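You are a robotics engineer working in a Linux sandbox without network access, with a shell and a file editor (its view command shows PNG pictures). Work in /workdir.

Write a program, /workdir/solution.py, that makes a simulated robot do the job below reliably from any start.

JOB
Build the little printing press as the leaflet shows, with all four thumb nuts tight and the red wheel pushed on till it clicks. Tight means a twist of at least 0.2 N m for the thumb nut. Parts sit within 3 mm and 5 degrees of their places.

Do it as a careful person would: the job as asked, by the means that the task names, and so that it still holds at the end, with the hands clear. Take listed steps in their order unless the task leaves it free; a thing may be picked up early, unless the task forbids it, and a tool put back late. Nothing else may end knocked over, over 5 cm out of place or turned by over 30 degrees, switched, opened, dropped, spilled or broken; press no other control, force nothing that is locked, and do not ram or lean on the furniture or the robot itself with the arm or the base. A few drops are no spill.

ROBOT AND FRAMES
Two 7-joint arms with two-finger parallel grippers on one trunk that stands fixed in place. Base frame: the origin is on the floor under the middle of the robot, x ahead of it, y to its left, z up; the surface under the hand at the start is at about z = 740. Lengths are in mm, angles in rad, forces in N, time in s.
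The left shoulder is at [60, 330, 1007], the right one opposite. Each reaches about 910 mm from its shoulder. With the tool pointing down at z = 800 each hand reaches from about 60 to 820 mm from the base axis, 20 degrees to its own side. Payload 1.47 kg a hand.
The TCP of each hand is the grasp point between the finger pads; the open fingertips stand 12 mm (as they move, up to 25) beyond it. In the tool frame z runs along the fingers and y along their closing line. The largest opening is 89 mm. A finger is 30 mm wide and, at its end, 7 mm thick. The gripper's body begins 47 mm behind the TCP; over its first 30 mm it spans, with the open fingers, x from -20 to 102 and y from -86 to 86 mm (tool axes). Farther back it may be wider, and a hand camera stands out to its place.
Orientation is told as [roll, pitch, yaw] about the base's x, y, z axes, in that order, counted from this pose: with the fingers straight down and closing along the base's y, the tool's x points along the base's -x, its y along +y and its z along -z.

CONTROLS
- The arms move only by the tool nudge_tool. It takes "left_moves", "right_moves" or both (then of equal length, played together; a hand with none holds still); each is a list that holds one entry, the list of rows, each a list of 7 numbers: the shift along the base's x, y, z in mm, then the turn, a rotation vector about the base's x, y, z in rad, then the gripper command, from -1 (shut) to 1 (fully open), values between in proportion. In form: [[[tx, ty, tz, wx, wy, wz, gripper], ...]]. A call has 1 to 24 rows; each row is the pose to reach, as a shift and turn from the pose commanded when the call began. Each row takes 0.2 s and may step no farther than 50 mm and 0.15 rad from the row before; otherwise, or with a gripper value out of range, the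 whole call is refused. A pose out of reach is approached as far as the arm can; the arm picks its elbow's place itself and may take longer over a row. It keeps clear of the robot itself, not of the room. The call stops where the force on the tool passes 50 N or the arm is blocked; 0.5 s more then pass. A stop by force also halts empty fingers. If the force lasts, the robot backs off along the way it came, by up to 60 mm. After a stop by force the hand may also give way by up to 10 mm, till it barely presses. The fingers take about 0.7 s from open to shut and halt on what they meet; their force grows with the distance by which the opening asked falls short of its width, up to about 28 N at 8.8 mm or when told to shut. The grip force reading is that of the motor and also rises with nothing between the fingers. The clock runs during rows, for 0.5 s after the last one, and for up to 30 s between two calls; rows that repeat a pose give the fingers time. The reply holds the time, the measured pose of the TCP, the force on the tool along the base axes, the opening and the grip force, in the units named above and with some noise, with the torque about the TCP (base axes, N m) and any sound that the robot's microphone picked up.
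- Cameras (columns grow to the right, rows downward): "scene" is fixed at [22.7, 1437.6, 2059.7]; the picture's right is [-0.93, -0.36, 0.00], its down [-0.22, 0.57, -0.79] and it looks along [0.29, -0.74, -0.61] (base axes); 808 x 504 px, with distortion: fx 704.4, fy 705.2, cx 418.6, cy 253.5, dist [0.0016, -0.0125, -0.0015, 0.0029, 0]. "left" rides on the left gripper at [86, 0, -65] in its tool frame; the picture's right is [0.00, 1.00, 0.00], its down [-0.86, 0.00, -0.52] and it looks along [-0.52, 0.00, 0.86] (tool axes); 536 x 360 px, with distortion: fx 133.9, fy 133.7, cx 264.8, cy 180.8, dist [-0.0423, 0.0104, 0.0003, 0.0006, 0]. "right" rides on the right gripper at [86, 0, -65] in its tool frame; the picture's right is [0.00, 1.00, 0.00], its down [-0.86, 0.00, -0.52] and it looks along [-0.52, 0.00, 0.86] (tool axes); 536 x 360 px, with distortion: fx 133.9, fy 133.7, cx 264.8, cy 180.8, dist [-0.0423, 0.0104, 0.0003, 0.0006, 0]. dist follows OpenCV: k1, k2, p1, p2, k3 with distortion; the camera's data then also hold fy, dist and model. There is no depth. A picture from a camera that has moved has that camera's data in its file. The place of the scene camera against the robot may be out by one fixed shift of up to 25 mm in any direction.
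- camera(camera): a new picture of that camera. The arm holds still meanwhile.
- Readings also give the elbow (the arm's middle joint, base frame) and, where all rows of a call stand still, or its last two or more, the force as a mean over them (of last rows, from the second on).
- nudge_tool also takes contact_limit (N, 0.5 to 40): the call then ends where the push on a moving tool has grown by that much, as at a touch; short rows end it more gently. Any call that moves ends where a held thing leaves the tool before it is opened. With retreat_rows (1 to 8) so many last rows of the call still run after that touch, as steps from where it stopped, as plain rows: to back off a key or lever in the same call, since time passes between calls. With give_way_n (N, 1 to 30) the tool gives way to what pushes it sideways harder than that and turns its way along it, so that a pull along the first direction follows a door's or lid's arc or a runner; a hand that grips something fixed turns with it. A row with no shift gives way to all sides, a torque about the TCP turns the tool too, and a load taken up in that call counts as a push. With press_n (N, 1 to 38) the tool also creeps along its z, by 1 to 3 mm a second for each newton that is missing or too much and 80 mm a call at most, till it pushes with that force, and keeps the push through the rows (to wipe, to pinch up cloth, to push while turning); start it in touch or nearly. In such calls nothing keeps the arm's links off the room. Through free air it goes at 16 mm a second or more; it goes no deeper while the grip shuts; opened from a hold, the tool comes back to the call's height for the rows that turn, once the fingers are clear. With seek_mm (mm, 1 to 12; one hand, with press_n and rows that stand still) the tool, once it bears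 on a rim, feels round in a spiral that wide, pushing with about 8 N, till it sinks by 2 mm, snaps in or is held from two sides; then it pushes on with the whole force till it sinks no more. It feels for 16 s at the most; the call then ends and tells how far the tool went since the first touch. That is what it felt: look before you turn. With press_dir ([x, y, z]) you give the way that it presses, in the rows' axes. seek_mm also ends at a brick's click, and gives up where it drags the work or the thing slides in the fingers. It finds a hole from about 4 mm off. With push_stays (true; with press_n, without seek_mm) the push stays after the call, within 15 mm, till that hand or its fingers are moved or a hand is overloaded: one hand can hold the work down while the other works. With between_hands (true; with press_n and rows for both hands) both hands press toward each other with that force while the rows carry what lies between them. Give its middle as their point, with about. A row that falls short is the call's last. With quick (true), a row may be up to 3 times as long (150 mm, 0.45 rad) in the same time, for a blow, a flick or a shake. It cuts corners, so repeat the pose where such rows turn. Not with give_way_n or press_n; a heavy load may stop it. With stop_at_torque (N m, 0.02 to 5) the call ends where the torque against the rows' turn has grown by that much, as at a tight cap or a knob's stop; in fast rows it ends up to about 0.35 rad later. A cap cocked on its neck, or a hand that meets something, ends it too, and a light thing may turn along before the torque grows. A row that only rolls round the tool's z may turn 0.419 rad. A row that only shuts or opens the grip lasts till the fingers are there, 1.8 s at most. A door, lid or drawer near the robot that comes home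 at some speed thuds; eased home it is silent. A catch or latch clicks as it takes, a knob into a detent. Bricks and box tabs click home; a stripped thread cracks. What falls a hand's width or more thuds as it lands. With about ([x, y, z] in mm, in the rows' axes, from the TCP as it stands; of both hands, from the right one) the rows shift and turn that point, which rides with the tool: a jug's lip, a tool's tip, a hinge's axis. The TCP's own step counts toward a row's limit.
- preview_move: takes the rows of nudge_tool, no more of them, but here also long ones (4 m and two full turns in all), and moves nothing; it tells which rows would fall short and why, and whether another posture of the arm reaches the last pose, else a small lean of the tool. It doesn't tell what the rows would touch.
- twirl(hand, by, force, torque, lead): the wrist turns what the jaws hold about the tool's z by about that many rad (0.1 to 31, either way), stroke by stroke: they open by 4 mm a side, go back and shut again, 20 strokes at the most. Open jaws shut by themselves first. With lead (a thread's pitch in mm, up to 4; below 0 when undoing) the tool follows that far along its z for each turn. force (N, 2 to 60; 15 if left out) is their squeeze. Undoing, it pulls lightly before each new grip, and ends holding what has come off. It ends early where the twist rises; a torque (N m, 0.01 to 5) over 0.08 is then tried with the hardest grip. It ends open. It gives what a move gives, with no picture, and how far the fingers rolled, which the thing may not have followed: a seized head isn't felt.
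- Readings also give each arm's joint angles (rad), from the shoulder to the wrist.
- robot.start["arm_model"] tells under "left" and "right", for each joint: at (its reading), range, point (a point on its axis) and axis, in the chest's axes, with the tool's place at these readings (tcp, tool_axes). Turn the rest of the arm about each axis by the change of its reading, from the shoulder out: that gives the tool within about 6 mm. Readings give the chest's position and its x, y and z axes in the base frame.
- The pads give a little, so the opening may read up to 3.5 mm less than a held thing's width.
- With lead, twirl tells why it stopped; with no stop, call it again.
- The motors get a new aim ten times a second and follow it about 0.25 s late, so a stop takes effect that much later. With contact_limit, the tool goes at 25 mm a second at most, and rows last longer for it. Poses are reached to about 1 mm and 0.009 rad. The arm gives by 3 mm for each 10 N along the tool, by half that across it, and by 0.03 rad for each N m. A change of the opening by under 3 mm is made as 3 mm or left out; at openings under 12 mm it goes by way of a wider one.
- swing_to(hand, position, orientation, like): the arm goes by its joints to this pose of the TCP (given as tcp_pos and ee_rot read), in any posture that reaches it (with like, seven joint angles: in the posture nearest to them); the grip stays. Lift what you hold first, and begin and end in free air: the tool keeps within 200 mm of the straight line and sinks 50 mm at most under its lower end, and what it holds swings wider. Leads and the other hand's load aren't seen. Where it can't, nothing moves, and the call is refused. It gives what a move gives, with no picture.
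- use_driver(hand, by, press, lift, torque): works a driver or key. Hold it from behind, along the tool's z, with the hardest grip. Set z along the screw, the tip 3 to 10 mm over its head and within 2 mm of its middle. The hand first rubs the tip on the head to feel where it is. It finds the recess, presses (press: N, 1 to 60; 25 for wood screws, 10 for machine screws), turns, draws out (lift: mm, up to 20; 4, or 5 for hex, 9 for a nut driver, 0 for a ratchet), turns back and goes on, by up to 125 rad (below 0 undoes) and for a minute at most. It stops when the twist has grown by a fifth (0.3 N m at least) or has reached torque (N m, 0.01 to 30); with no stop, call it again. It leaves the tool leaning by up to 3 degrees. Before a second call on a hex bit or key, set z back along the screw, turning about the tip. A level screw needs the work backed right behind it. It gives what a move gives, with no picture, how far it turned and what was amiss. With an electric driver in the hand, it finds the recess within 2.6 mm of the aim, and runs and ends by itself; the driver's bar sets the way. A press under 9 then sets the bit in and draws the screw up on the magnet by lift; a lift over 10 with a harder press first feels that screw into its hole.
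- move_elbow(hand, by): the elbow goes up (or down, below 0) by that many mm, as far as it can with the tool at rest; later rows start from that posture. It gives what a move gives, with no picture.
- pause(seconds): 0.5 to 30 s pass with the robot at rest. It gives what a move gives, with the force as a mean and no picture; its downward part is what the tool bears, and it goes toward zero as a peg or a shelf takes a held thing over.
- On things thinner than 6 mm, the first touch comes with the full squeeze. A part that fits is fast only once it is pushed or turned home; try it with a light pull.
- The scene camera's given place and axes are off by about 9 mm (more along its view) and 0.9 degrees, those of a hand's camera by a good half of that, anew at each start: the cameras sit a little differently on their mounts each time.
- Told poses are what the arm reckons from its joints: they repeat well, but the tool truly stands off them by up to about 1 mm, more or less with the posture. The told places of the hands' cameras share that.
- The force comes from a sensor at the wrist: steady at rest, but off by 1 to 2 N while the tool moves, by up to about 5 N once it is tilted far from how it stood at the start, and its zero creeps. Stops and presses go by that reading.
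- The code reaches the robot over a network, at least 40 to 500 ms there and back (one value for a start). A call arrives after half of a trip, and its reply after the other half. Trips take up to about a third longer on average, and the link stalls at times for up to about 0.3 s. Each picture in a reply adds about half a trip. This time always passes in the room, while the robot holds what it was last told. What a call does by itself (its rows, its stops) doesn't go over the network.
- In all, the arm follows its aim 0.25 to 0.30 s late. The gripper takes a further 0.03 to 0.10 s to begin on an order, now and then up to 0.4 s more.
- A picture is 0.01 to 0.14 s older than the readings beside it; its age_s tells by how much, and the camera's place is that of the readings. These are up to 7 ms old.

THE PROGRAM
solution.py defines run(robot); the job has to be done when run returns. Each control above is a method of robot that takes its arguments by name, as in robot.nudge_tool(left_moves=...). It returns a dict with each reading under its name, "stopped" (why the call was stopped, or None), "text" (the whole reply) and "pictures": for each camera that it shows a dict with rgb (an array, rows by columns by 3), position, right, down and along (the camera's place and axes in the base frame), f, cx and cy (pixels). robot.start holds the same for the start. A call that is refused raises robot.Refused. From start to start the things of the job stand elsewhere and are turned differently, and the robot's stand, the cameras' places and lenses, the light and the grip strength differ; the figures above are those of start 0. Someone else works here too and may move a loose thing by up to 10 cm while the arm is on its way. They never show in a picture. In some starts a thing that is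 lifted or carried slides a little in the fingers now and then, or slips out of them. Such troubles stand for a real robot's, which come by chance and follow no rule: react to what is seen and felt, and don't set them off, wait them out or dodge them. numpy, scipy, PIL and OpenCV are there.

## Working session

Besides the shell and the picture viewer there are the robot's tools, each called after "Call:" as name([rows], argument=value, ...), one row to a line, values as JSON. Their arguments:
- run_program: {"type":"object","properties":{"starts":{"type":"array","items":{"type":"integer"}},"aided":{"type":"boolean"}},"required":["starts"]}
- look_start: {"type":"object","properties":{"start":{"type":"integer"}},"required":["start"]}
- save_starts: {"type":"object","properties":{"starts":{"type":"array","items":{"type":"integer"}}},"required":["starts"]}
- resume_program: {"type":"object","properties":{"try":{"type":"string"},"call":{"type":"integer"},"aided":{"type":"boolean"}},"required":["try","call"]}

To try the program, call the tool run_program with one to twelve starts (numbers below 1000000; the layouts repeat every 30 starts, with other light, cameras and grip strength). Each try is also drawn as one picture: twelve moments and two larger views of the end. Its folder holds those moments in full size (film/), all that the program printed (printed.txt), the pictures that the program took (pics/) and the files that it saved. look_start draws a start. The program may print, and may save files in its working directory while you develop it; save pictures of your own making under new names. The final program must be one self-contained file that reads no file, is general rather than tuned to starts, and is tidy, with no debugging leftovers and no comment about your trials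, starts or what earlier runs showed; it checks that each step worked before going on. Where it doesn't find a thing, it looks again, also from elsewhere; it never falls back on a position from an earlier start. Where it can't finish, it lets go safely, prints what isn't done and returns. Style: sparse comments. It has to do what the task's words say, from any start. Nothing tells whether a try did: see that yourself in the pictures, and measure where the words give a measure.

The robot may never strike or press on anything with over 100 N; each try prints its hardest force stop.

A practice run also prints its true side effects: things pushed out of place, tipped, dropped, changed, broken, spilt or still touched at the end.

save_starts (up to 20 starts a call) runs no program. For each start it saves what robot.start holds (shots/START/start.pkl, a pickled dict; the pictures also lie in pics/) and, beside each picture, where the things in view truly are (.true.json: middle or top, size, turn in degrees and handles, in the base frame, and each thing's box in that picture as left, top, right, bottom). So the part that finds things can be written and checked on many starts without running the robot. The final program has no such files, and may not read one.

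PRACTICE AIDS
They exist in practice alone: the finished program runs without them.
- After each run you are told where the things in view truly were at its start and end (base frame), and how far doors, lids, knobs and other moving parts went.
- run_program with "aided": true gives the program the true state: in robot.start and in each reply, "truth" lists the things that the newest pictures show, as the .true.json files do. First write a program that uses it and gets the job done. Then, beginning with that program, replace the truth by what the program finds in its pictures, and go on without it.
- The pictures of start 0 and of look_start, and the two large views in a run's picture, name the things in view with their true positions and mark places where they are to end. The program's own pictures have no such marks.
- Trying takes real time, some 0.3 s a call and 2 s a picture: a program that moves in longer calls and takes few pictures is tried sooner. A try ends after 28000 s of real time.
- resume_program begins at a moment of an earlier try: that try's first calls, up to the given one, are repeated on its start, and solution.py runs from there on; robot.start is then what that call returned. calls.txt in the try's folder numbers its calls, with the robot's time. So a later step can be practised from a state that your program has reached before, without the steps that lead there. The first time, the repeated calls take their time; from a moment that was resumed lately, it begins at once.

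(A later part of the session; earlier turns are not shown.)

```bash
cd /workdir/dev; cat src/i_job.py
```

```text
# ---------------------------------------------------------------- handling parts

class Builder(Rig):
    def seat_pose(self, kind, seat, F=None):
        return (self.F if F is None else F) @ flat(*kind.seats[seat])

    def sources(self, things):
        return [Stop(arm, t, t.T, self.obstacles(t)) for t in things for arm in self.arms]

    def plan_mount(self, sources, seat):
        kind = sources[0].kind
        goal = shifted(self.seat_pose(kind, seat), kind.way * kind.short)
        obstacles = self.obstacles(*self.loose(kind))
        targets = {arm: Stop(arm, sources[0].thing, goal, obstacles, kind.rise, kind.way, kind.drop) for arm in self.arms}
        return best_plan([(source, targets[source.arm]) for source in sources]), targets

    def free_spots(self, thing, near):
        """Level places on the table with room all round for this part and the fingers, the nearest first."""
        grid = table_grid(30.0, TABLE + 6, self.F[1, 3], 480, self.F[0, 3]).reshape(-1, 3)
        room = np.min([S.distances(apply(inv(T), grid)) for S, T in self.obstacles(thing)], 0)
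        room = np.minimum(room, grid[:, 0] - 270) - thing.solid.radius
        cost = np.linalg.norm(grid[:, :2] - near, axis=1) + 6 * np.maximum(70 - room, 0)
        return [grid[k] * (1, 1, 0) for k in np.argsort(cost) if room[k] > 15]

    def plan_shift(self, sources, targets):
        """A plan to lay a part where, and so that, it can be taken for its seat; or at least nearer to upright."""
        kind = sources[0].kind
        for R in [np.eye(3)] + kind.tips:
            for source in sources:
                thing = source.thing
                if R[2, 2] < 0.9 and R[2, 2] < thing.T[2, 2] + 0.5:
                    continue
                obstacles = self.obstacles(thing)
                spots = self.free_spots(thing, vec(440, 0))
                for spot, yaw in itertools.product(spots[:12:6], (0, np.pi / 2)):
                    T = flat(*spot, yaw) @ kind.lying(R)
                    plan = best_plan([(source, Stop(source.arm, thing, T, obstacles, 20))], 60)
                    if plan and (R[2, 2] < 0.9 or best_plan([(Stop(a, thing, T, obstacles), targets[a]) for a in self.arms])):
                        return plan
        return None

    def take(self, plan, lift=28):
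        """Looks at the part from close by, pinches it and lifts it."""
        arm, thing = plan.arm, plan.thing
        kind, grasp = thing.kind, plan.turn @ plan.hold
        self.travel(arm, thing.T @ grasp @ flat(0, 0, -HOVER), plan.gap)
        view = self.look(arm)
        if thing.seat is None:
            T, mark = examine(kind, thing.T, [view], self.solids(thing), 0.3)
            if mark < 0:
                self.forget(thing)
                self.scan([view])
                raise Trouble(f"the {kind.name} is not where it was")
            (shift, turn), thing.T = apart(T @ grasp, thing.T @ grasp), T
            if shift > 6 or turn > 0.15:
                raise Trouble(f"the {kind.name} lies otherwise")
        tool = thing.T @ grasp
        arm.line(tool @ flat(0, 0, -22))
        if arm.creep(tool, 6) < 3:
            arm.jaws(0)
        if arm.asked or abs(arm.gap - plan.width) > 2:
            arm.jaws(plan.gap)
            arm.back(HOVER)
            if thing.seat is None:
                self.forget(thing)
            raise Trouble(f"the {kind.name} was missed")
        thing.hold = shifted(inv(plan.hold), (inv(arm.T) @ tool)[:3, 3] * (1, 0, 1))
        arm.load, thing.width = thing, arm.gap
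        if lift and not arm.line(shifted(arm.T, lift * EZ), pace=0.25, hold=0):
            raise Trouble(f"the {kind.name} is caught")

    def sight_load(self, arm, view):
        """Finds how the part sits between the fingers, where it may have slid."""
        thing, camera = arm.load, inv(view.T) @ arm.T
        S, others, fits = thing.solid, self.solids(thing), []
        droop = 0.04 if thing.kind is BED else 0.004
        for sag, sigma, reaches, bonus in [(0, [1.5, 0.5, 0.7, droop, 0.03, 0.004], (3, 2, 1.5, 1.5), 0.08)] \
                + [(sag, [4, 0.5, 4, 3 * droop, 0.2, 0.01], (9, 6, 4, 3, 2, 1.5), 0) for sag in (0, 6)]:
            hold = shifted(thing.hold, -sag * arm.T[2, :3])
            pivot = apply(inv(hold), vec(0, 0, fingertip(thing.width) - 5))
            d, support, _ = align(S, [view], lambda x, k: camera @ nudged(hold, x, pivot), sigma, reaches, others)
            fits.append((support + bonus, nudged(hold, d, pivot)))
        support, thing.hold = max(fits, key=lambda fit: fit[0])
        thing.T = arm.T @ thing.hold
        return support

    def sight_frame(self, view):
        """The frame as this picture shows it, which shares the picture's errors with the parts in it."""
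        return settle(FRAME, self.F, [view], [1, 1, 0.7, 0.002, 0.002, 0.004], (3, 2, 1.5, 1.5), self.solids()[2:])[0]

    def feel_in(self, arm, tool, way, start, end, offsets):
        """Slides the load from `start` to `end` along its way, feeling about where it is held up; gives the last aim."""
        side, base, deepest, height, tries = np.zeros(3), np.zeros(3), start, start, iter(offsets)
        for _ in range(len(offsets) + 12):
            arm.send([shifted(tool, side + way * height)] * 2)
            idle = arm.force
            arm.creep(shifted(tool, side + way * end))
            height, push = (arm.T - tool)[:3, 3] @ way, arm.force - idle
            if height < end + (2.6 if end < 0 else 1):
                return shifted(tool, side)
            if height < deepest - 3:
                base, deepest, tries = side, height, iter(offsets)
            push -= way * (push @ way)
            if np.linalg.norm(push) > 2.5:
                side = side + 0.5 * unit(push)
            elif (offset := next(tries, None)) is not None:
                side = base + offset
            else:
                break
            height += 3
        arm.line(shifted(tool, side + way * start), pace=0.25)
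        raise Trouble(f"the {arm.load.kind.name} does not go in")

    def set_in(self, plan, seat):
        """Brings the held part to its seat, slides it in and lets go."""
        arm, thing, kind, way = plan.arm, plan.thing, plan.thing.kind, plan.way
        for attempt in range(3):
            self.travel(arm, shifted(plan.goal, way * plan.rise) @ inv(thing.hold))
            view = self.look(arm)
            self.sight_load(arm, view)
            goal = self.sight_frame(view) @ inv(self.F) @ plan.goal
            tool = goal @ inv(thing.hold)
            if apart(tool, plan.goal @ plan.hold)[0] > 12 or arm.follow(arm.q, [shifted(tool, way * plan.rise)]) is None \
                    or clearance([(gripper(round(thing.width + 7))[0], shifted(tool, way * plan.drop))], self.obstacles(thing), 1) < 0:
                raise Trouble(f"the {kind.name} has slid in the fingers")
            arm.line(shifted(tool, way * plan.rise))
            try:
                if kind is BED:
                    tilted = nudged(tool, np.r_[0, 0, 0, 0.04 * goal[:3, 0] * -1], thing.hold[:3, 3])
                    arm.line(shifted(tilted, way * plan.rise))
                    tool = shifted(tool, (self.feel_in(arm, tilted, way, plan.rise, 5, kind.offsets) - tilted)[:3, 3])
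                    if arm.creep(shifted(tool, -1.5 * way), 6) > 3:
                        arm.line(shifted(tilted, way * 5), shifted(tilted, way * plan.rise), pace=0.25)
                        raise Trouble("the bed does not go down")
                else:
                    tool = self.feel_in(arm, tool, way, plan.rise, plan.drop or -1.5, kind.offsets)
                break
            except Trouble:
                arm.check_load()
                if attempt == 2:
                    raise
        if kind is WHEEL:
            self.click_on(arm, way)
        self.let_go(arm, way)
        thing.T, thing.seat = shifted(plan.goal, -way * kind.short * (kind is WHEEL)), seat
        if kind is NUT:
            thing.T = goal

    def let_go(self, arm, way=EZ):
        width = arm.load.width
        arm.jaws(width + 9)
        clear = arm.T @ flat(0, 0, -18)
        arm.line(clear, tool_pose(arm.raised(stance(shifted(clear, 25 * way)), 0)), pace=0.5, hold=2)

    def set_down(self, arm, T):
        """Lays the held part on the table."""
        thing = arm.load
        self.travel(arm, shifted(T, 20 * EZ) @ inv(thing.hold))
        self.sight_load(arm, self.look(arm))
        if apart(thing.T, T)[1] > 0.5:
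            T = pose(T[:3, 3], thing.T[:3, :3])
        tool = T @ inv(thing.hold)
        arm.line(shifted(tool, 15 * EZ))
        arm.creep(shifted(tool, -5 * EZ))
        thing.T = rested(thing.kind, arm.T @ thing.hold)
        self.let_go(arm)

    def click_on(self, arm, way):
        """Pushes the wheel till it snaps onto the shaft, then takes the load off the hand."""
        arm.send([shifted(arm.T, 1.5 * way)] * 3)
        idle, snapped = arm.force, False
        for _ in range(24):
            arm.send([shifted(arm.T, -way)] * 2)
            snapped = self.reading["heard"] is not None
            if snapped or (arm.force - idle) @ way > 44:
                break
        for _ in range(4):
            load = arm.force - idle
            if np.linalg.norm(load) > 2:
                arm.send([shifted(arm.T, 0.15 * load)] * 3)
        if not snapped:
            arm.line(shifted(arm.T, 25 * way), pace=0.1)
            raise Trouble("the wheel does not click")

    def recover(self):
        """Frees the hands after a step has gone wrong."""
        for arm in self.arms:
            thing = arm.load
            if thing:
                thing.T, thing.seat = arm.T @ thing.hold, None
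                if arm.gap < 4:
                    arm.load = None
                    self.forget(thing)
                    self.fallen.add(thing.kind)
                else:
                    thing.width = arm.gap
                    spot = self.free_spots(thing, thing.T[:2, 3])[0]
                    R = max([np.eye(3)] + thing.kind.tips, key=lambda R: R[2] @ thing.T[2, :3])
                    level = nudged(thing.T, np.r_[0, 0, 0, np.cross(thing.T[:3, :3] @ R[2], EZ)], thing.solid.middle)
                    self.set_down(arm, shifted(thing.kind.lying(level[:3, :3]), spot))

    def mount(self, kind, seat):
        """One go at bringing a part of this kind to this seat."""
        if not self.loose(kind):
            self.search(kind)
        sources = self.sources(self.loose(kind))
        plan, targets = self.plan_mount(sources, seat)
        if plan:
            self.take(plan)
            self.set_in(plan, seat)
            return self.confirm(plan.arm, plan.thing)
        plan = self.plan_shift(sources, targets)
        if plan is None:
            for thing in self.loose(kind):
                self.forget(thing)
            raise Trouble(f"no {kind.name} can be taken")
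        self.take(plan)
        self.set_down(plan.arm, plan.goal)

    def gauge(self, thing, views, sigma):
        """How a part that should be in its seat is off it, and how well it is seen there."""
        F = self.sight_frame(views[0])
        seat = F @ inv(self.F) @ thing.T
        others = [(S, F @ inv(self.F) @ T) for S, T in self.solids(thing)]
        fits = [settle(thing.solid, shifted(seat, thing.kind.way * h), views, sigma, (4, 3, 2, 1.5), others) for h in (0, 6)]
        T, support, _ = max(fits, key=lambda fit: fit[1] + 0.05 * (fit is fits[0]))
        return T[:3, 3] - seat[:3, 3], support, likeness(thing.solid, T, views, others)

    def confirm(self, arm, thing):
        self.gauge(thing, [self.look(arm)], [1, 2, 3, 0.02, 0.02, 0.02])

    # ------------------------------------------------------------ nuts and bed

    def plan_stroke(self, nut):
        """The arm and the tool poses for the longest turn of this nut, as upright as may be."""
        obstacles, options = self.obstacles(nut), []
        home = self.seat_pose(NUT, nut.seat)[:3, 3]
        for lean in (0, 0.14, -0.14, 0.28, -0.28, 0.42, -0.42):
            R = rot(EY * lean) @ DOWN
            hold = pose(EZ * (3.5 + 12 * abs(lean)) - R[:, 2] * fingertip(24.8), R)
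            tools = np.array([flat(*home, -a) @ hold for a in np.arange(45) * STEP])
            free = np.array([clearance([(gripper(32)[0], T)], obstacles, 3) > 1 for T in tools])
            for arm in self.arms:
                inward = np.sum(tools[:, :2, 0] * unit(arm.shoulder[:2] - tools[:, :2, 3]), 1)
                good = np.tile(free & (arm.stretch(tools) < REACH - 4) & (inward < 0.8), 2)
                for k in np.nonzero(good[:45])[0]:
                    run = np.arange(k, k + np.argmin(np.r_[good[k:k + 19], False])) % 45
                    options.append((8 * abs(lean) - len(run) + inward[run].max() + 2 * (arm is not self.busy), arm, tools[run]))
            if lean <= 0 and options and min(option[0] for option in options) < 8 * abs(lean) - 17.5:
                break
        for _, arm, tools in sorted(options, key=lambda option: option[0])[:30]:
            q = arm.upright(tools[0], obstacles)
            if len(tools) > 5 and q is not None and arm.follow(q, tools, obstacles) is not None:
                return arm, [shifted(T, (nut.T[:3, 3] - home) * (1, 1, 0)) for T in tools]
        raise Stuck("a thumb nut is out of reach")

    def tighten(self, nut):
        """Runs the nut down its stud, stroke by stroke, and on till it takes a firm twist."""
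        arm, stroke = self.plan_stroke(nut)
        axis, turned_by = nut.T[:3, 3], 0.0

        def sunk(T, angle):
            return shifted(T, EZ * max(NUT.short - 0.3 - PITCH * angle / (2 * np.pi), 0))

        def twisted():
            return arm.get("ft_torque")[2] + np.cross(arm.T[:3, 3] - axis, arm.force)[2] / 1000

        self.travel(arm, shifted(stroke[0], 28 * EZ), 33)
        if arm.creep(sunk(stroke[0], 0), 6) > 2.5:
            arm.back(30)
            raise Trouble("the fingers don't get down to the thumb nut")
        idle = twisted()
        arm.jaws(0)
        while turned_by < 10 * 2 * np.pi and abs(arm.gap - 24.8) < 2:
            if not arm.send([sunk(T, turned_by + STEP * k) for k, T in enumerate(stroke)][1:], stop_at_torque=0.12):
                twists = []
                while len(twists) < 12 and apart(arm.T, stroke[-1])[1] > 0.05:
                    arm.send([nudged(arm.T, vec(0, 0, 0, 0, 0, -0.05), apply(inv(arm.T), axis))] * 3)
                    twists.append(twisted() - idle)
                    if twists[-1] > 0.3 or len(twists) == 12 and np.median(twists[-5:]) > 0.22:
                        arm.jaws(33)
                        arm.line(shifted(arm.T, 30 * EZ), hold=2)
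                        nut.T = shifted(nut.T, -EZ * NUT.short)
                        return
            steps = min(int(apart(arm.T, stroke[0])[1] / STEP), len(stroke) - 1)
            turned_by += apart(arm.T, stroke[0])[1]
            back = [sunk(T, turned_by) for T in stroke[steps::-1] + stroke[:1] * 2]
            arm.send([arm.T] + back, [33] * len(back) + [0])
        arm.jaws(33)
        arm.line(shifted(arm.T, 30 * EZ))
        raise Trouble("the thumb nut does not get tight")

    def centre_bed(self):
        """Rolls the bed to the middle of the press, if it has run off."""
        bed = next(t for t in self.things if t.kind is BED)
        home = bed.T
        for _ in range(4):
            arm, (x, y) = min(self.arms, key=lambda a: abs(a.shoulder[1] - self.F[1, 3])), self.F[:2, 3]
            views = list(self.tour(arm, [(x - 30, y, 940, 0, 0, 0.45 * arm.side)]))
            if not views:
                continue
            F = self.sight_frame(views[0])
            others = [(S, F @ inv(self.F) @ T) for S, T in self.solids(bed)]
            fits = [settle(bed.solid, shifted(F @ inv(self.F) @ home, EY * d), views, [0.5, 8, 0.5, 0.003, 0.003, 0.003], (6, 4, 2, 1.5), others)
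                    for d in range(-24, 25, 8)]
            off = (max(fits, key=lambda fit: fit[1])[0] - F @ inv(self.F) @ home)[1, 3]
            bed.T = shifted(home, EY * off)
            if abs(off) < 1.2:
                return
            plan = best_plan([(source, source) for source in self.sources([bed])])
            if plan:
                self.take(plan, 0)
                plan.arm.line(shifted(plan.arm.T, -EY * off), pace=0.03, hold=2, contact_limit=20)
                self.let_go(plan.arm)
                bed.T = home
        raise Trouble("the bed does not stay in the middle")

    # ------------------------------------------------------------ the whole job

    def persist(self, step, done=lambda: False, *arguments):
        for _ in range(12):
            try:
                self.recover()
                step(*arguments)
                if done():
                    return
            except Trouble as trouble:
                last = trouble
        raise Stuck("too many attempts")

    def seated(self, kind, seat):
        return next((t for t in self.things if t.kind is kind and t.seat == seat), None)

    def build(self):
        self.survey()
        for kind in KINDS:
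            for seat in range(len(kind.seats)):
                self.persist(self.mount, lambda: self.seated(kind, seat), kind, seat)
                if kind is NUT:
                    self.persist(self.tighten, lambda: True, self.seated(kind, seat))
        self.persist(self.centre_bed, lambda: True)


def run(robot):
    builder = Builder(robot)
    try:
        builder.build()
    except (Trouble, Stuck) as trouble:
        print("Not finished:", trouble)
        builder.recover()
    builder.park()
```

```bash
cd /workdir/dev; cat src/e_eye.py; cat src/f_find.py
```

```text
# ---------------------------------------------------------------- seeing

def table_grid(step, z=TABLE, y=-100, half=600, far=880):
    return np.stack(np.meshgrid(np.arange(280, far, step), np.arange(y - half, y + half, step), [z], indexing="ij"), -1)[:, :, 0]


def paint(image, points, value):
    cv2.fillConvexPoly(image, cv2.convexHull(np.round(points * 8).astype(np.int32)), value, cv2.LINE_8, 3)


class View:
    """One picture of a hand camera."""

    def __init__(self, picture, arm):
        self.arm, self.tool, self.gap = arm, arm.T, arm.gap
        u, _, v = np.linalg.svd(np.array([picture["right"], picture["down"], picture["along"]], float).T)
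        self.told = pose(picture["position"], u @ v)
        self.focal = vec(picture["f"], picture.get("fy", picture["f"]))
        self.centre = vec(picture["cx"], picture["cy"])
        self.lens = np.array(picture.get("dist", np.zeros(5)), float)
        self.rgb = np.asarray(picture["rgb"][:int(self.centre[1] + 0.74 * self.focal[1])], np.float32) / 255
        self.linear = self.rgb ** 2.2
        self.size = vec(*self.rgb.shape[1::-1])
        self.fingers = (gripper(round(self.gap))[1], self.tool)

    @property
    def T(self):
        return self.told @ self.arm.mount

    def project(self, Q):
        """Pixels of points that are given in the camera's frame."""
        k1, k2, p1, p2, k3 = self.lens
        z = np.maximum(Q[..., 2], 1.0)
        x, y = Q[..., 0] / z, Q[..., 1] / z
        r2 = np.minimum(x * x + y * y, 6.5)
        f = 1 + r2 * (k1 + r2 * (k2 + r2 * k3))
        return np.stack([x * f + 2 * p1 * x * y + p2 * (r2 + 2 * x * x),
                         y * f + p1 * (r2 + 2 * y * y) + 2 * p2 * x * y], -1) * self.focal + self.centre

    def pixels(self, P):
        return self.project(apply(inv(self.T), P))

    def inside(self, uv, border=5):
        return np.all((uv > border) & (uv < self.size - border), -1)

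    def density(self, P):
        """Pixels per square millimetre at these points, as the camera faces them; nil outside the picture."""
        Q = apply(inv(self.T), P)
        return self.inside(self.project(Q)) * self.focal.prod() / np.sum(Q ** 2, -1)

    def odds(self):
        """For each stuff, the log odds that a pixel shows it."""
        q = np.log(cv2.GaussianBlur(self.rgb, (0, 0), 0.6) + 0.02)
        tone = np.dstack([q[..., 0] - q[..., 1], q[..., 2] - q[..., 1], q[..., 1]])
        uv = self.pixels(table_grid(12.0)).reshape(-1, 2)
        table = np.median(self.sample(tone, uv[None, self.inside(uv)])[0], 0)
        tone -= table
        bare = np.exp(-np.sum((tone / np.float32([0.07, 0.2, 1])) ** 2, 2, keepdims=True))
        small = cv2.resize(np.dstack([tone * bare, bare]), None, fx=0.25, fy=0.25, interpolation=cv2.INTER_AREA)
        small = cv2.GaussianBlur(small, (0, 0), 2.5) + 0.05 * cv2.GaussianBlur(small, (0, 0), 10)
        around = cv2.resize(small[..., :3] / (small[..., 3:] + 1e-3), tone.shape[1::-1])
        layer = np.tanh(np.dstack([tone - around, around[..., 2] + table[2] + 0.7]) @ TONES[:-1] + TONES[-1])
        p = {stuff: np.exp(layer @ np.float32(w[:-1]) + w[-1]) for stuff, w in STUFFS.items()}
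        total = sum(p.values())
        odds = {stuff: np.clip(np.log(a / (0.6 * p["table"] + 0.04 * (total - a) + 1e-9)), -3, 3) for stuff, a in p.items()}
        return {**odds, "cap": -odds["red"]}

    def uncovered(self, solids):
        """A mask of the pixels that neither the gripper nor these solids fill."""
        mask = np.ones(self.rgb.shape[:2], np.float32)
        for S, T in [self.fingers, *solids]:
            for rings, _ in S.pieces:
                Q = apply(inv(self.T) @ T, rings.reshape(-1, 3))
                a, b = Q[Q[:, 2] > 5, None], Q[Q[:, 2] <= 5]
                if len(a):
                    cuts = a + (b - a) * (a[..., 2:] - 5) / (a[..., 2:] - b[:, 2:])
                    paint(mask, self.project(np.vstack([a[:, 0], cuts.reshape(-1, 3)])), 0)
        return mask

    def hidden(self, P, others):
        """Which of these points lie behind the fingers or other solids."""
        eye, hidden = self.T[:3, 3], np.zeros(len(P), bool)
        rays, ranges = unit(P - eye), np.linalg.norm(P - eye, axis=1)
        for S, T in [self.fingers, *others]:
            offset = apply(T, S.middle) - eye
            near = ~hidden & (np.linalg.norm(np.cross(rays, offset), axis=1) < S.radius) \
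                & (ranges > np.linalg.norm(offset) - S.radius)
            if near.any():
                hidden[near] = S.cast(apply(inv(T), eye), rays[near] @ T[:3, :3])[0] < ranges[near] - 1.0
        return hidden

    def edges(self, S, M, others, most=350):
        """The clean visible edges of S at pose M in the camera's frame: points, pixels, outward normals, stuffs."""
        eye = inv(M)[:3, 3]
        facing = np.einsum("nij,nj->ni", S.flanks, S.points - eye) < 0
        sharp = np.sum(S.flanks[:, 0] * S.flanks[:, 1], 1) < 0.8
        Q = apply(M, S.points)
        i = np.nonzero(((facing[:, 0] != facing[:, 1]) | facing[:, 0] & sharp) & self.inside(self.project(Q)))[0]
        i = i[::max(1, len(i) // (3 * most), int(0.5 * np.linalg.norm(eye - S.middle) / self.focal[0]))]
        ranges = np.linalg.norm(Q[i], axis=1)
        across = np.cross(unit(S.points[i] - eye), S.tangents[i])
        keep = (S.cast(eye, unit(S.points[i] - eye))[0] > ranges - 0.4) & (np.linalg.norm(across, axis=1) > 0.25)
        P, along, across = S.points[i][keep], S.tangents[i][keep], unit(across[keep])
        uv = self.project(apply(M, P))
        normal = unit(self.project(apply(M, P + 0.1 * along)) - uv)[:, ::-1] * (-1, 1)
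        pixel = across * (0.1 / np.sum((self.project(apply(M, P + 0.1 * across)) - uv) * normal, 1))[:, None]
        a, b, c, d = (S.cast(eye, unit(P + pixel * s - eye)) for s in (-1.5, -0.05, 0.05, 1.5))

        def same(p, q):
            smooth = (np.sum(p[2] * q[2], 1) > 0.75) & (np.abs(np.minimum(p[0], 1e4) - np.minimum(q[0], 1e4)) < 15)
            return (S.stuff[p[1]] == S.stuff[q[1]]) & ((p[1] < 0) | smooth)

        outline = S.stuff[b[1]] != S.stuff[c[1]]
        plain = (S.stuff[a[1]] == S.stuff[b[1]]) & (S.stuff[c[1]] == S.stuff[d[1]])
        keep = np.where(outline, plain, ~same(b, c) & same(a, b) & same(c, d))
        for s in (-2, 2):
            keep[keep] = ~self.hidden(apply(self.T @ M, (P + pixel * s)[keep]), others)
        flip = b[0] > c[0]
        normal[flip] *= -1
        stuff = S.stuff[np.where(flip, c[1], b[1])]
        keep &= stuff != "wood"
        return P[keep], uv[keep], normal[keep], stuff[keep], outline[keep]

    def sample(self, image, uv, border=cv2.BORDER_REPLICATE):
        uv = uv.astype(np.float32)
        return cv2.remap(image, uv[..., 0], uv[..., 1], cv2.INTER_LINEAR, borderMode=border)

    def steps(self, uv, normal, stuff, outline, reach):
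        """Offset and strength of the likeliest colour step along each normal; an outline has its stuff within."""
        s = np.arange(-reach - 1, reach + 1.01, 0.25)
        line = uv[:, None] + s[:, None] * normal[:, None]
        profile = sum(self.sample(self.linear, line + k * normal[:, None, ::-1] * (-1, 1)) for k in (-1, 0, 1)) / 3
        ahead, behind, s = profile[:, 6:], profile[:, :-6], s[3:-3]
        slope = np.linalg.norm(ahead - behind, axis=2)
        contrast = np.linalg.norm(np.sqrt(ahead + 0.004) - np.sqrt(behind + 0.004), axis=2)
        peak = (slope[:, 1:-1] >= slope[:, 2:]) & (slope[:, 1:-1] > slope[:, :-2])
        fitting = np.full(contrast.shape, 0.6 if reach <= 4 else 0.0)
        for name in STUFFS.keys() & set(stuff[outline]):
            i = outline & (stuff == name)
            within, beyond = (self.sample(self.odds[name], line[i, 3:-3] + d * normal[i, None]) for d in (-1.3, 1.3))
            fitting[i] = np.clip(0.45 + 0.1 * within + 0.15 * (within - beyond), 0.1, 1)
        merit = peak * (np.minimum(contrast, 0.2) * fitting * np.exp(-(s / reach) ** 2))[:, 1:-1]
        row, j = np.arange(len(uv)), merit.argmax(1) + 1
        left, top, right = slope[row, j - 1], slope[row, j], slope[row, j + 1]
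        offset = s[j] + np.clip(0.125 * (left - right) / np.minimum(left - 2 * top + right, -1e-9), -0.25, 0.25)
        return offset, np.clip(contrast[row, j] / 0.08, 0, 1) ** 2 * fitting[row, j] * (merit.max(1) > 0)


def align(S, views, place, sigma, reaches, others=()):
    """Fits parameters so that the edges of S at place(x, k), in camera k's frame, lie on those in the pictures.

    Also tells what share of the outline was met, and the parameters' remaining spread."""
    sigma = np.array(sigma, float)
    x, support, H = np.zeros(len(sigma)), 0.0, np.eye(len(sigma))
    for reach in reaches:
        found = []
        for k, view in enumerate(views):
            P, uv, normal, stuff, outline = view.edges(S, place(x * sigma, k), others)
            if len(P):
                offset, weight = view.steps(uv, normal, stuff, outline, reach)
                found.append((k, P, uv + normal * offset[:, None], normal, weight, outline))
        if not found:
            return x * sigma, 0.0, sigma

        def misses(y):
            return np.concatenate([np.sum((views[k].project(apply(place(y * sigma, k), P)) - uv) * n, 1)
                                   for k, P, uv, n, _, _ in found])

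        weight, outline = (np.concatenate([f[j] for f in found]) for j in (4, 5))
        miss = misses(x)
        J = np.array([misses(x + 1e-3 * e) - miss for e in np.eye(len(x))]).T * 1e3
        step = np.zeros(len(x))
        for scale in reach * np.linspace(0.6, 0.25, 6):
            w = weight / (1 + ((miss + J @ step) / max(scale, 0.5)) ** 2) ** 2 / (0.25 * reach) ** 2 / 3
            H = J.T @ (J * w[:, None]) + np.eye(len(x))
            step = -np.linalg.solve(H, J.T @ (w * miss) + x)
        x = x + step
        support = float(np.sum(weight * np.exp(-((miss + J @ step) / 0.8) ** 2)) / (np.where(outline, 1, 0.6).sum() + 3))
    return x * sigma, support, np.sqrt(np.diag(np.linalg.inv(H))) * sigma


def nudged(T, d, about):
    """T shifted by d[:3] and turned by d[3:] about one of its points, in the base's axes."""
    R = rot(d[3:]) @ T[:3, :3]
    return pose(apply(T, about) + d[:3] - R @ about, R)


def settle(S, T, views, sigma, reaches=(3, 2, 1.5, 1.5), others=()):
    cameras = [inv(view.T) for view in views]
    d, support, spread_ = align(S, views, lambda x, k: cameras[k] @ nudged(T, x, S.middle), sigma, reaches, others)
    return nudged(T, d, S.middle), support, spread_


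def calibrate(views, F, reaches):
    """Finds the frame's pose together with the camera's true place on its hand."""
    arm = views[0].arm
    cameras = [view.T for view in views]
    sigma = [6, 6, 0.3, 0.001, 0.001, 0.03] + [4, 4, 5, 0.01, 0.01, 0.01] + [0.3, 0.3, 0.3, 1e-3, 1e-3, 1e-3] * len(views)

    def place(x, k):
        return inv(cameras[k] @ twist(x[6:12]) @ twist(x[12 + 6 * k:18 + 6 * k])) @ F @ twist(x[:6])

    x, support, _ = align(FRAME, views, place, sigma, reaches)
    arm.mount = arm.mount @ twist(x[6:12])
    return F @ twist(x[:6]), support


# ---------------------------------------------------------------- finding things

def likeness(S, T, views, others):
    """The mean odds of the right colours over what should show of S at T, and how many pixels that is."""
    aims = S.low + (S.high - S.low) * (np.arange(500)[:, None] * vec(0.8192, 0.6710, 0.5497) % 1)
    total = count = 1e-6
    for view in views:
        eye = apply(inv(T), view.T[:3, 3])
        rays = unit(aims - eye)
        reach, piece, _ = S.cast(eye, rays)
        P, stuff = apply(T, eye + rays[piece >= 0] * reach[piece >= 0, None]), S.stuff[piece[piece >= 0]]
        area = np.abs(unit(S.middle - eye)) @ ((S.high - S.low).prod() / (S.high - S.low))
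        weight = view.density(P) * ~view.hidden(P, others) * area / len(aims)
        for name in view.odds.keys() & set(stuff):
            i = stuff == name
            total += view.sample(view.odds[name], view.pixels(P[None, i]))[0] @ weight[i]
            count += weight[i].sum()
    return total / count, count


def match(S, poses, views, masks, reach, step):
    """That one of the poses, shifted along the table by up to `reach`, whose silhouettes cover the best colours."""
    centre = apply(poses[0], S.middle)
    n, m = int(1.5 * S.radius / step) + 1, int(reach / step)
    line = np.arange(-n - m, n + m + 1) * step
    grid = centre + np.stack(np.meshgrid(line, line, [0], indexing="ij"), -1)[:, :, 0]
    stuffs = sorted(views[0].odds.keys() & set(S.stuff))
    ends = np.cumsum([2 * rings.shape[1] for rings, _ in S.pieces])[:-1]
    scores = np.zeros((len(poses), 2 * m + 1, 2 * m + 1))
    for view, mask in zip(views, masks):
        eye, uv = view.T[:3, 3], view.pixels(grid)
        maps = [view.sample(view.odds[stuff] * mask, uv, cv2.BORDER_CONSTANT) for stuff in stuffs]
        weight = (eye[2] - centre[2]) / np.linalg.norm(eye - centre) ** 2
        for score, T in zip(scores, poses):
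            P = apply(T, S.corners)
            P = eye + (P - eye) * (eye[2] - centre[2]) / np.maximum(eye[2] - P[:, 2:], 10)
            canvas = np.zeros((2 * n + 1,) * 2, np.uint8)
            for points, stuff in zip(np.split((P - centre)[:, 1::-1] / step + n, ends), S.stuff):
                paint(canvas, points, stuffs.index(stuff) + 1 if stuff in stuffs else 0)
            for k, image in enumerate(maps):
                score += weight * cv2.matchTemplate(image, np.float32(canvas == k + 1), cv2.TM_CCORR)
    k, i, j = np.unravel_index(scores.argmax(), scores.shape)
    return shifted(poses[k], vec(i - m, j - m, 0) * step)


def best_views(S, T, views, others, most=6):
    P = apply(T, S.probes[::len(S.probes) // 25])
    worth = [np.sum(view.density(P) * ~view.hidden(P, others)) for view in views]
    return [views[k] for k in np.argsort(worth)[::-1][:most] if worth[k] > 0.1 * max(worth)]


def turned(S, T, angles):
    return [nudged(T, vec(0, 0, 0, 0, 0, a), S.middle) for a in angles]


def locate(S, poses, views, masks, reach):
    """A coarse match, then a finer one about it."""
    step = max(S.radius / 18, 1.5)
    T = match(S, poses, views, masks, reach, step)
    return match(S, turned(S, T, np.radians([0, -8, -4, 4, 8])), views, masks, 2 * step, step / 2)


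def peaks(stuff, grid, size, views, masks):
    """Places on this grid where the pictures agree on a colour, the likeliest first."""
    total, seen = 0.0, 0.0
    for view, mask in zip(views, masks):
        uv, weight = view.pixels(grid), np.sqrt(view.density(grid))
        total += weight * view.sample(view.odds[stuff] * mask, uv)
        seen += weight * view.sample(mask, uv)
    score = cv2.GaussianBlur(total / (seen + 0.25 * np.sqrt(len(views))), (0, 0), size / 12)
    while score.max() > 0.15:
        place = grid.reshape(-1, 3)[score.argmax()]
        score[np.linalg.norm(grid - place, axis=2) < 1.3 * size] = 0
        yield place


def bareness(S, T, views, others):
    """What share of the table round about S looks bare."""
    a = np.arange(24) * np.pi / 12
    u, P = np.c_[np.cos(a), np.sin(a), 0 * a], apply(T, S.corners)
    ring = np.vstack([P[(P @ u.T).argmax(0)] + u * d for d in (7, 16)]) * (1, 1, 0) + TABLE * EZ
    bare = count = 1e-6
    for view in views:
        weight = view.density(ring) * ~view.hidden(ring, [(S, T), *others])
        bare += weight @ (view.sample(view.odds["table"], view.pixels(ring[None]))[0] > 0)
        count += weight.sum()
    return bare / count


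def find_frame(views):
    masks = [view.uncovered([]) for view in views]
    for x, y, _ in itertools.islice(peaks("green", table_grid(3.0, TABLE + 70), 120, views, masks), 4):
        F = locate(FRAME, turned(FRAME, flat(x, y, TABLE), np.radians(range(-80, 90, 10))), views, masks, 90)
        colour, pixels = likeness(FRAME, F, views, [])
        if colour > 1.3 and pixels > 1000:
            return F
    return None


def rested(kind, T):
    """T put level on the table or on the part's rest, where it is nearly so."""
    for R, shelf in itertools.product([np.eye(3), *kind.tips], (kind.shelf, 0)):
        lean = np.cross(T[:3, :3] @ R[2], EZ)
        level = nudged(T, np.r_[0, 0, 0, lean], kind.solid.middle)
        level[2, 3] = kind.lying(R, shelf)[2, 3]
        if T[2, :3] @ R[2] > np.cos(0.06) and abs(level[2, 3] - T[2, 3]) < 4:
            return level
    return T


def examine(kind, T, views, others, doubt=1.0):
    """Fits a loose part; gives its pose and a mark, which is above nil if it is really there."""
    S, views = kind.solid, best_views(kind.solid, T, views, others)
    sway = doubt * (0.01 + kind.shelf / 160)
    T, _, _ = settle(S, T, views, [4, 4, doubt * (1 + kind.shelf / 3), sway, sway, 0.1], (7, 4, 3, 2)[kind is not BED:], others)
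    T, support, _ = settle(S, rested(kind, T), views, [2, 2, 0.3, 0.003, 0.003, 0.03], (2, 1.5), others)
    colour, pixels = likeness(S, T, views, others)
    return T, min(support - 0.3, 0.3 * (colour - 0.5), pixels / 40 - 1)


def discover(kind, wanted, views, others, F, tipped):
    """The likeliest parts of this kind in the pictures, with their marks."""
    S, found, others = kind.solid, [], list(others)
    masks = {view: view.uncovered(others) for view in views}
    grid = table_grid(3.0, kind.lying(np.eye(3), kind.shelf)[2, 3] + S.middle[2], F[1, 3], 690, F[0, 3] + 290)
    ways = [kind.lying(np.eye(3), kind.shelf)] + [kind.lying(R) for R in kind.tips if tipped]

    def vacant(p, margin):
        return all(B.distance(apply(inv(TB), p[None]), 20) > margin for B, TB in others)

    places = (p for p in peaks(kind.stuff, grid, max(kind.width, 20), views, masks.values()) if vacant(p, 4))
    for place in itertools.islice(places, wanted + 4):
        options = []
        for way in ways:
            T = shifted(way, place * (1, 1, 0))
            near = best_views(S, T, views, others)
            span = 360 if way is not ways[0] else 180 if kind is not NUT else 1
            for flip in (0, 180)[:1 + (way is ways[0] and kind in (DRIVE, WHEEL))] if near else ():
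                yaws = np.radians(np.arange(0, span, 12) + flip - 84 * (kind is not NUT))
                rough = locate(S, turned(S, T, yaws), near, [masks[view] for view in near], max(0.8 * S.radius, 14))
                fit, mark = examine(kind, rough, views, others)
                options.append((mark + 0.2 * likeness(S, fit, near, others)[0] - 0.02 * bool(flip), mark, fit, near))
        if options:
            _, mark, T, near = max(options, key=lambda option: option[0])
            mark -= max(0, 0.6 - bareness(S, T, near, others))
            if mark > 0 and vacant(apply(T, S.middle), 0):
                found.append((mark, T))
                others.append((S, T))
                masks.update({view: mask * view.uncovered([(S, T)]) for view, mask in masks.items()})
        if sum(mark > 0.2 for mark, _ in found) >= wanted:
            break
    return sorted(found, key=lambda find: -find[0])
```

```bash
cd /workdir/dev; cat build.py dv.py truthworld.py t_plan.py t_why.py; cat xlib.py | head -80; ls; ls /workdir /workdir/runs
```

```text
import sys,glob
parts=[f for f in sorted(glob.glob('/workdir/dev/src/*.py'))]
extra=sys.argv[1:]
txt=''.join(open(f).read() for f in parts)+''.join('\n\n'+open('/workdir/dev/'+f).read() for f in extra)
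open('/workdir/solution.py','w').write(txt)
compile(txt,'solution.py','exec'); print(len(txt.splitlines()),'lines')
import sys,glob,pickle,time,json
for f in sorted(glob.glob('/workdir/dev/src/*.py')): exec(compile(open(f).read(),f,'exec'))
from shots import sheet,gam
np.set_printoptions(suppress=True,linewidth=200,precision=2)
class FakeRig: pass
def dataset(run):
    rig=FakeRig(); arms={}; views=[]; truth={}
    for f in sorted(glob.glob(f'/workdir/runs/{run}/shot_*.pkl')):
        d=pickle.load(open(f,'rb')); rig.reading=d; h=list(d['pictures'])[0]
        if h not in arms: arms[h]=Arm(rig,h)
        v=View(d['pictures'][h],arms[h]); v.name=f.split('shot_')[1][:-4]; views.append(v)
        for t in d.get('truth',[]): truth[(t['name'],tuple(t['centre']))]=t
    return arms,views,list(truth.values())
def overlay(v,items,size=500,pad=8,others=()):
    E=[v.edges(S,inv(v.T)@T,others) for S,T in items]; uv=np.vstack([e[1] for e in E]); o=np.concatenate([e[4] for e in E])
    if not len(uv): return np.zeros((10,10,3),np.uint8)
    x0,y0=np.maximum(uv.min(0)-pad,0).astype(int); x1,y1=(uv.max(0)+pad).astype(int)
    sub=(v.rgb[y0:y1,x0:x1]*255).astype(np.uint8); z=size/max(sub.shape[:2])
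    im=gam(cv2.resize(sub,None,fx=z,fy=z,interpolation=cv2.INTER_CUBIC))
    for p,a in zip(uv,o): cv2.circle(im,tuple(np.round(((p-[x0,y0]+.5)*z-.5)*16).astype(int).tolist()),14,(255,0,0) if a else (0,255,255),-1,cv2.LINE_AA,4)
    return im[::-1,::-1].copy()
NAMES={'bronze bearing':'bronze bearing','drive roller':'drive roller','orange guide roller':'guide roller','brown press bed':'bed','dark top roller':'top roller','white bearing':'white bearing','black bridge':'bridge','thumb nut':'thumb nut','red hand wheel':'wheel'}
KIND={k.name:k for k in KINDS}; SOL={k.name:k.solid for k in KINDS}; LEAFLET=BACKDROP
def true_pose(t):
    k=NAMES[t['name']]; S=SOL[k]; R=rot(EZ*np.radians(t['yaw']+90))
    return k,pose(np.array(t['centre'])-R@S.middle,R)
def crop(v,c,size,n=520,g=0.7,items=(),others=()):
    eye=v.T[:3,3]; d=unit(np.array(c,float)-eye); ex=-v.T[:3,0]; ex=unit(ex-d*(ex@d)); ey=np.cross(d,ex)
    a=np.linspace(-size/2,size/2,n); P=np.array(c)+a[None,:,None]*ex+a[:,None,None]*ey
    uv=v.project(apply(inv(v.T),P)).astype(np.float32)
    im=gam((np.clip(cv2.remap(v.rgb,uv[...,0],uv[...,1],cv2.INTER_CUBIC),0,1)*255).astype(np.uint8),g)
    for S,T in items:
        e=v.edges(S,inv(v.T)@T,others); r=apply(T,e[0])-eye; r=r/(r@d)[:,None]*np.linalg.norm(np.array(c)-eye)
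        for p,o in zip(np.c_[r@ex,r@ey]/size*(n-1)+(n-1)/2,e[4]): cv2.circle(im,tuple(np.round(p*16).astype(int).tolist()),14,(255,0,0) if o else (0,255,255),-1,cv2.LINE_AA,4)
    return im
def shot(f):
    f=glob.glob(f if f.startswith('/') else f'/workdir/runs/{f}*')[0]
    d=pickle.load(open(f,'rb')); rig=FakeRig(); rig.reading=d; h=list(d['pictures'])[0]; a=Arm(rig,h); a.mount=d['mount']
    v=View(d['pictures'][h],a); v.d=d; v.name=f.split('shot_')[1][:-4]; return v
from dv import *
FC=pickle.load(open('/workdir/dev/frames_coarse.pkl','rb'))
def truth_things(s):
    seen={}
    for c in ('scene','left','right'):
        d=json.load(open(f'/workdir/shots/{s}/pics/000_{c}.true.json'))
        for t in (d if isinstance(d,list) else d['things']): seen[(t['name'],tuple(t['centre']))]=t
    return list(seen.values())
def world(s):
    rig=FakeRig(); rig.reading=pickle.load(open(f'/workdir/shots/{s}/start.pkl','rb'))
    arms=[Arm(rig,h) for h in HANDS]
    F=flat(round(FC[s][0]/50)*50,round(FC[s][1]/50)*50,740)
    things=[]
    for t in truth_things(s):
        if t['name'] not in NAMES: continue
        k,T=true_pose(t)
        if k in('drive roller','wheel') and T[0,0]<0: T=T@pose(R=rot(EZ*np.pi)); T[:3,3]=np.array(t['centre'])-T[:3,:3]@SOL[k].middle
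        things.append(Thing(KIND[k],T))
    return rig,arms,F,things
from truthworld import *
class Bot:
    Refused=KeyError
for s in map(int,sys.argv[1:]):
    rig,arms,F,things=world(s); bot=Bot(); bot.start=rig.reading
    B=Builder(bot); B.F=F; B.things=things; out=[]; t0=time.time()
    for t in things:
        if t.kind.rest: B.rests.append((t.kind.rest,flat(t.T[0,3],t.T[1,3],TABLE,heading(t.T))))
    for kind in KINDS:
        for seat in range(len(kind.seats)):
            if not B.loose(kind):
                out.append('(none %s)'%kind.name); t=Thing(kind,B.seat_pose(kind,seat)); t.seat=seat; B.things.append(t); continue
            for k in range(2):
                src=B.sources(B.loose(kind)); p,tg=B.plan_mount(src,seat)
                if p: break
                q=B.plan_shift(src,tg)
                if q is None: break
                q.thing.T=q.goal; out.append('shift-'+q.arm.hand[0])
            if p is None: out.append('NO PLAN '+kind.name+str([t.middle[:2].round() for t in B.loose(kind)])); t=B.loose(kind)[0]
            else:
                t=p.thing; lean=lambda T:round(np.degrees(np.linalg.norm(stance(T)[3:5])))
                out.append(f'{kind.name[:3]}:{p.arm.hand[0]}{lean(t.T@p.turn@p.hold)}/{lean(p.goal@p.hold)}'+(f'd{p.drop}' if p.drop else '')+(f'w{p.width}' if p.width in(30,13.4) else '')); B.busy=p.arm
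            t.seat=seat; t.T=B.seat_pose(kind,seat)
            if kind is NUT:
                try: a,st=B.plan_stroke(t); out.append(f'[{a.hand[0]}{len(st)},{lean(st[0])}]')
                except Stuck: out.append('[NO STROKE]')
    print(s,F[:2,3],' '.join(out),round(time.time()-t0),flush=True)
from truthworld import *
from collections import Counter
class Bot: Refused=KeyError
def setup(s,upto,seat):
    rig,arms,F,things=world(s); bot=Bot(); bot.start=rig.reading
    B=Builder(bot); B.F=F; B.things=things
    for t in things:
        if t.kind.rest: B.rests.append((t.kind.rest,flat(t.T[0,3],t.T[1,3],TABLE,heading(t.T))))
    for kind in KINDS:
        for k in range(len(kind.seats)):
            if kind is upto and k==seat: return B
            t=(B.loose(kind) or [Thing(kind,None)])[0]; t.seat=k; t.T=B.seat_pose(kind,k)
            if t not in B.things: B.things.append(t)
def report(tag,st):
    fin=np.isfinite(st.cost); print(tag,st.arm.hand,'finite',fin.sum(),'grasps',fin.any(1).sum(),'checked',st.checked.sum(),'ok',(st.checked&fin).sum())
if __name__=='__main__':
  for s,kind,seat in ((0,NUT,0),(16,DRIVE,0),(9,WHEEL,0),(19,WHEEL,0),(6,GUIDE,1),(16,NUT,0)):
    B=setup(s,kind,seat); src=B.sources(B.loose(kind)); t0=time.time(); p,tg=B.plan_mount(src,seat); print('---',s,kind.name,p is not None,round(time.time()-t0,1),'fits',sum(kind.fits(g) for g in range(len(kind.grasps))),len(kind.grasps))
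    for st in src: report(f' src {st.thing.middle[:2].round()}',st)
    for st in tg.values(): report(' tgt',st)
import pickle
np.set_printoptions(suppress=True,linewidth=200,precision=2)
FRS={(366.3, 138.8, 1108.1): (650,-100)}
NAMES={'bronze bearing':'bronze bearing','drive roller':'drive roller','orange guide roller':'guide roller','brown press bed':'bed','dark top roller':'top roller','white bearing':'white bearing','black bridge':'bridge','thumb nut':'thumb nut','red hand wheel':'wheel'}
def true_thing(t):
    k=KINDS[NAMES[t['name']]]; R=rot(EZ*np.radians(t['yaw']+90))
    if k.name in('drive roller','wheel') and R[0,0]<0: R=R@rot(EZ*np.pi)
    return Thing(k,pose(np.array(t['centre'])-R@k.solid.middle,R))
class XRig(Rig):
    n=0; calls=0
    def call(s,name,**k):
        r=super().call(name,**k); s.calls+=1
        if r.get('stopped') or 'out of reach' in r['text'] or 'click' in r['text'] or 'thud' in r['text']:
            print('   [%d %s] stop=%s'%(s.calls,name,r.get('stopped')), {k:v for k,v in r.items() if 'sound' in k or 'heard' in k})
        return r
    def look(s,arm,tag=''):
        v=super().look(arm); d=dict(s.reading); d['mount']=arm.mount; d['F']=s.F; d['things']=[(t.kind.name,t.T) for t in s.things]
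        pickle.dump(d,open(f'shot_{s.calls:03d}_{arm.hand}_{tag}.pkl','wb')); return v
    def save(s,name):
        pickle.dump(dict(F=s.F,mounts=[a.mount for a in s.arms],things=[(t.kind.name,t.T,t.seat) for t in s.things],rests=[T for _,T in s.rests]),open(name,'wb'))
def dd(A,B):
    return np.r_[A[:3,3]-B[:3,3],np.degrees(rotvec(A[:3,:3]@B[:3,:3].T))].round(1)
def xsetup(rig,x,y):
    rig.F=flat(x,y,TABLE); seen={}
    def note():
        for t in rig.reading.get('truth',[]):
            if t['name'] in NAMES: seen[(t['name'],tuple(t['centre']))]=t
    note()
    for a in rig.arms: a.swing(tool_pose(vec(360,470*a.side,1030,0,0,1.57*a.side)))
    for a in rig.arms:
        s=a.side; rig.use(a); views=[]
        for st in ([x-20,y+s*10,935,0,0,s*0.45 if s*(s*330-y)>100 else s*0.9],[x-10,y,935,0,0,s*1.57],[x+20,y,935,0,-0.4,s*3.14]):
            rig.travel(a,tool_pose(a.raised(np.array(st,float),0))); views.append(rig.look(a,'cal')); note()
        F,sup,xx=calibrate(views,rig.F,(10,7,5,3,2,1.5,1.5)); print(a.hand,'cal',sup,dd(F,rig.F),xx[6:12]); rig.F=F
    rig.things=[true_thing(t) for t in seen.values()]
    rs=[t for t in rig.things if 'roller' in t.kind.name]; c=np.mean([t.T[:3,3] for t in rs],0)
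    rig.rests=[(ROLLER_REST,pose((c[0],c[1],740),rs[0].T[:3,:3]))]+[(WHEEL_REST,pose((*t.T[:2,3],740),t.T[:3,:3])) for t in rig.things if t.kind.name=='wheel']
    print(len(rig.things),'things')
def xplan(rig,t,G,rise=None,arms=None):
    k=t.kind; obs=rig.obstacles(t)
    return best_plan([(Stop(a,k,t.T,obs),Stop(a,k,G,obs,rise or k.rise,EZ if rise else k.way,0 if rise else k.drop)) for a in arms or rig.arms])
def frc(a): return a.get('force').round(1), a.get('ft_torque').round(2)
def xtake(rig,t,p):
    a=p.arm; rig.use(a); tool=t.T@p.turn@p.hold
    rig.travel(a,tool@flat(0,0,-HOVER),p.gap); v=rig.look(a,'hover'); f0=frc(a)
    T,sup,sp=settle(t.kind.solid,t.T,[v],[4,4,0.4,.003,.003,.06],(4,3,2,1.5,1.5),rig.solids(t))
    print(' hover',round(sup,2),dd(T,t.T),sp[:3]); t.T=T; tool=t.T@p.turn@p.hold
    a.line(tool@flat(0,0,-22)); ok=a.line(tool,0.08,contact_limit=6); print(' at',ok,dd(a.T,tool))
    a.jaws(0); print(' gap',a.gap,'width',p.width,'grip',a.get('gripper_force'),frc(a))
    t.hold=inv(p.hold)@pose(); t.hold[:3,3]+=(inv(a.T)@tool)[:3,3]*(1,0,1)
    up=shifted(a.T,30*EZ); a.send(spread([stance(a.T),stance(up)],0.25)+[up]*3); f1=frc(a); print(' load',f1[0]-f0[0],f1[1]-f0[1],'gap',a.gap)
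def xaim(rig,t,p,tag='aim'):
    a=p.arm; v=rig.look(a,tag); tool=a.T
    others=[o for o in rig.solids(t)[1:]]+[(t.kind.solid,tool@t.hold)]
    F,supF,_=settle(FRAME,rig.F,[v],[1,1,0.7,.002,.002,.004],(3,2,1.5,1.5),others)
    cam=inv(v.T)@tool; S=t.kind.solid
    d,sup,sp=align(S,[v],lambda x,k:cam@nudged(t.hold,x,S.middle),[1.5,0.8,0.7,.004,.03,.004],(3,2,1.5,1.5),rig.solids(t))
    t.hold=nudged(t.hold,d,S.middle)
    print(' aim frame',round(supF,2),dd(F,rig.F),'part',round(sup,2),d[:3],np.degrees(d[3:]),'+-',sp[:3],np.degrees(sp[3:]))
    return F@inv(rig.F)@p.goal
def xmount(rig,t,k,arms=None):
    kind=t.kind; G=rig.F@flat(*kind.seats[k]); p=xplan(rig,t,G,arms=arms)
    if p is None:
        for x,y in ((430,60),(400,0),(430,130)):
            St=flat(x,y,TABLE-kind.solid.low[2],np.pi/2)
            if clearance([(kind.solid,St)],rig.obstacles(t),1e3)>-1 and min(np.linalg.norm(o.T[:2,3]-(x,y)) for o in rig.things if o is not t)>90: break
        p=xplan(rig,t,St,rise=25); print(kind.name,'staging',p.arm.hand,p.width); xtake(rig,t,p); a=p.arm
        tool=p.goal@inv(t.hold); rig.travel(a,shifted(tool,15*EZ),held=t); a.line(shifted(tool,-1*EZ),0.04,contact_limit=4); a.jaws(p.width+12); t.T=p.goal; a.line(a.T@flat(0,0,-40))
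        p=xplan(rig,t,G,arms=arms)
    print(kind.name,k,p.arm.hand,'drop',p.drop,'put',np.degrees(stance(p.goal@p.hold)[3:]).round())
    xtake(rig,t,p); a=p.arm
    rig.travel(a,shifted(p.goal,p.way*p.rise)@inv(t.hold),held=t)
    goal=xaim(rig,t,p)
    return p,goal
def xlower(rig,t,p,goal,limit=5):
    a=p.arm; tool=goal@inv(t.hold); end=shifted(tool,p.way*(p.drop if p.drop else -1.5)); top=shifted(tool,p.way*p.rise)
    a.send([top,top]); f0=frc(a)
    for tries in range(2):
        ok=a.line(end,0.05,contact_limit=limit); print(' lower',ok,dd(a.T,tool),frc(a)[0]-f0[0],frc(a)[1]-f0[1])
        if ok or (a.T[:3,3]-end[:3,3])@p.way<3: break
b1.py
b2.py
base.py
build.py
bundle.py
cal.pkl
cal2_0.pkl
cal2_1.pkl
col.pkl
dv.py
e1.py
feat.pkl
find0.pkl
find1.pkl
fitdev.py
frame0.pkl
frames_coarse.pkl
geo.py
lab0.pkl
lab1.pkl
m_frame.py
m_frames.py
m_grip.py
m_parts.py
m_wheel.py
mont.py
o0.txt
o1.txt
shots.py
src
src_old1
state_239.pkl
sub.py
t1.py
t2.py
t3.py
t4.py
t5.py
t_cal.py
t_cal2.py
t_col.py
t_feat.py
t_find.py
t_find2.py
t_fr.py
t_ik.py
t_lab.py
t_leaf.py
t_model.py
t_plan.py
t_plot.py
t_rest.py
t_why.py
t_z.py
train.py
truthworld.py
u1.py
u2.py
u3.py
v1.py
v2.py
v3.py
x1.py
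x2.py
x3.py
x4.py
x5.py
x6.py
x_prec.py
x_survey.py
x_survey2.py
xlib.py
/workdir:
dev
pics
runs
shots
solution.py
start0

/workdir/runs:
003_start3
004_start0
005_start0
006_start0
007_start18
008_start20
009_start0
009_start1
010_start0
011_start12
011_start17
011_start18
011_start2
011_start22
011_start28
011_start4
011_start5
011_start7
011_start9
012_start0
013_start0
014_start0
015_start0
016_start0
017_start0
```

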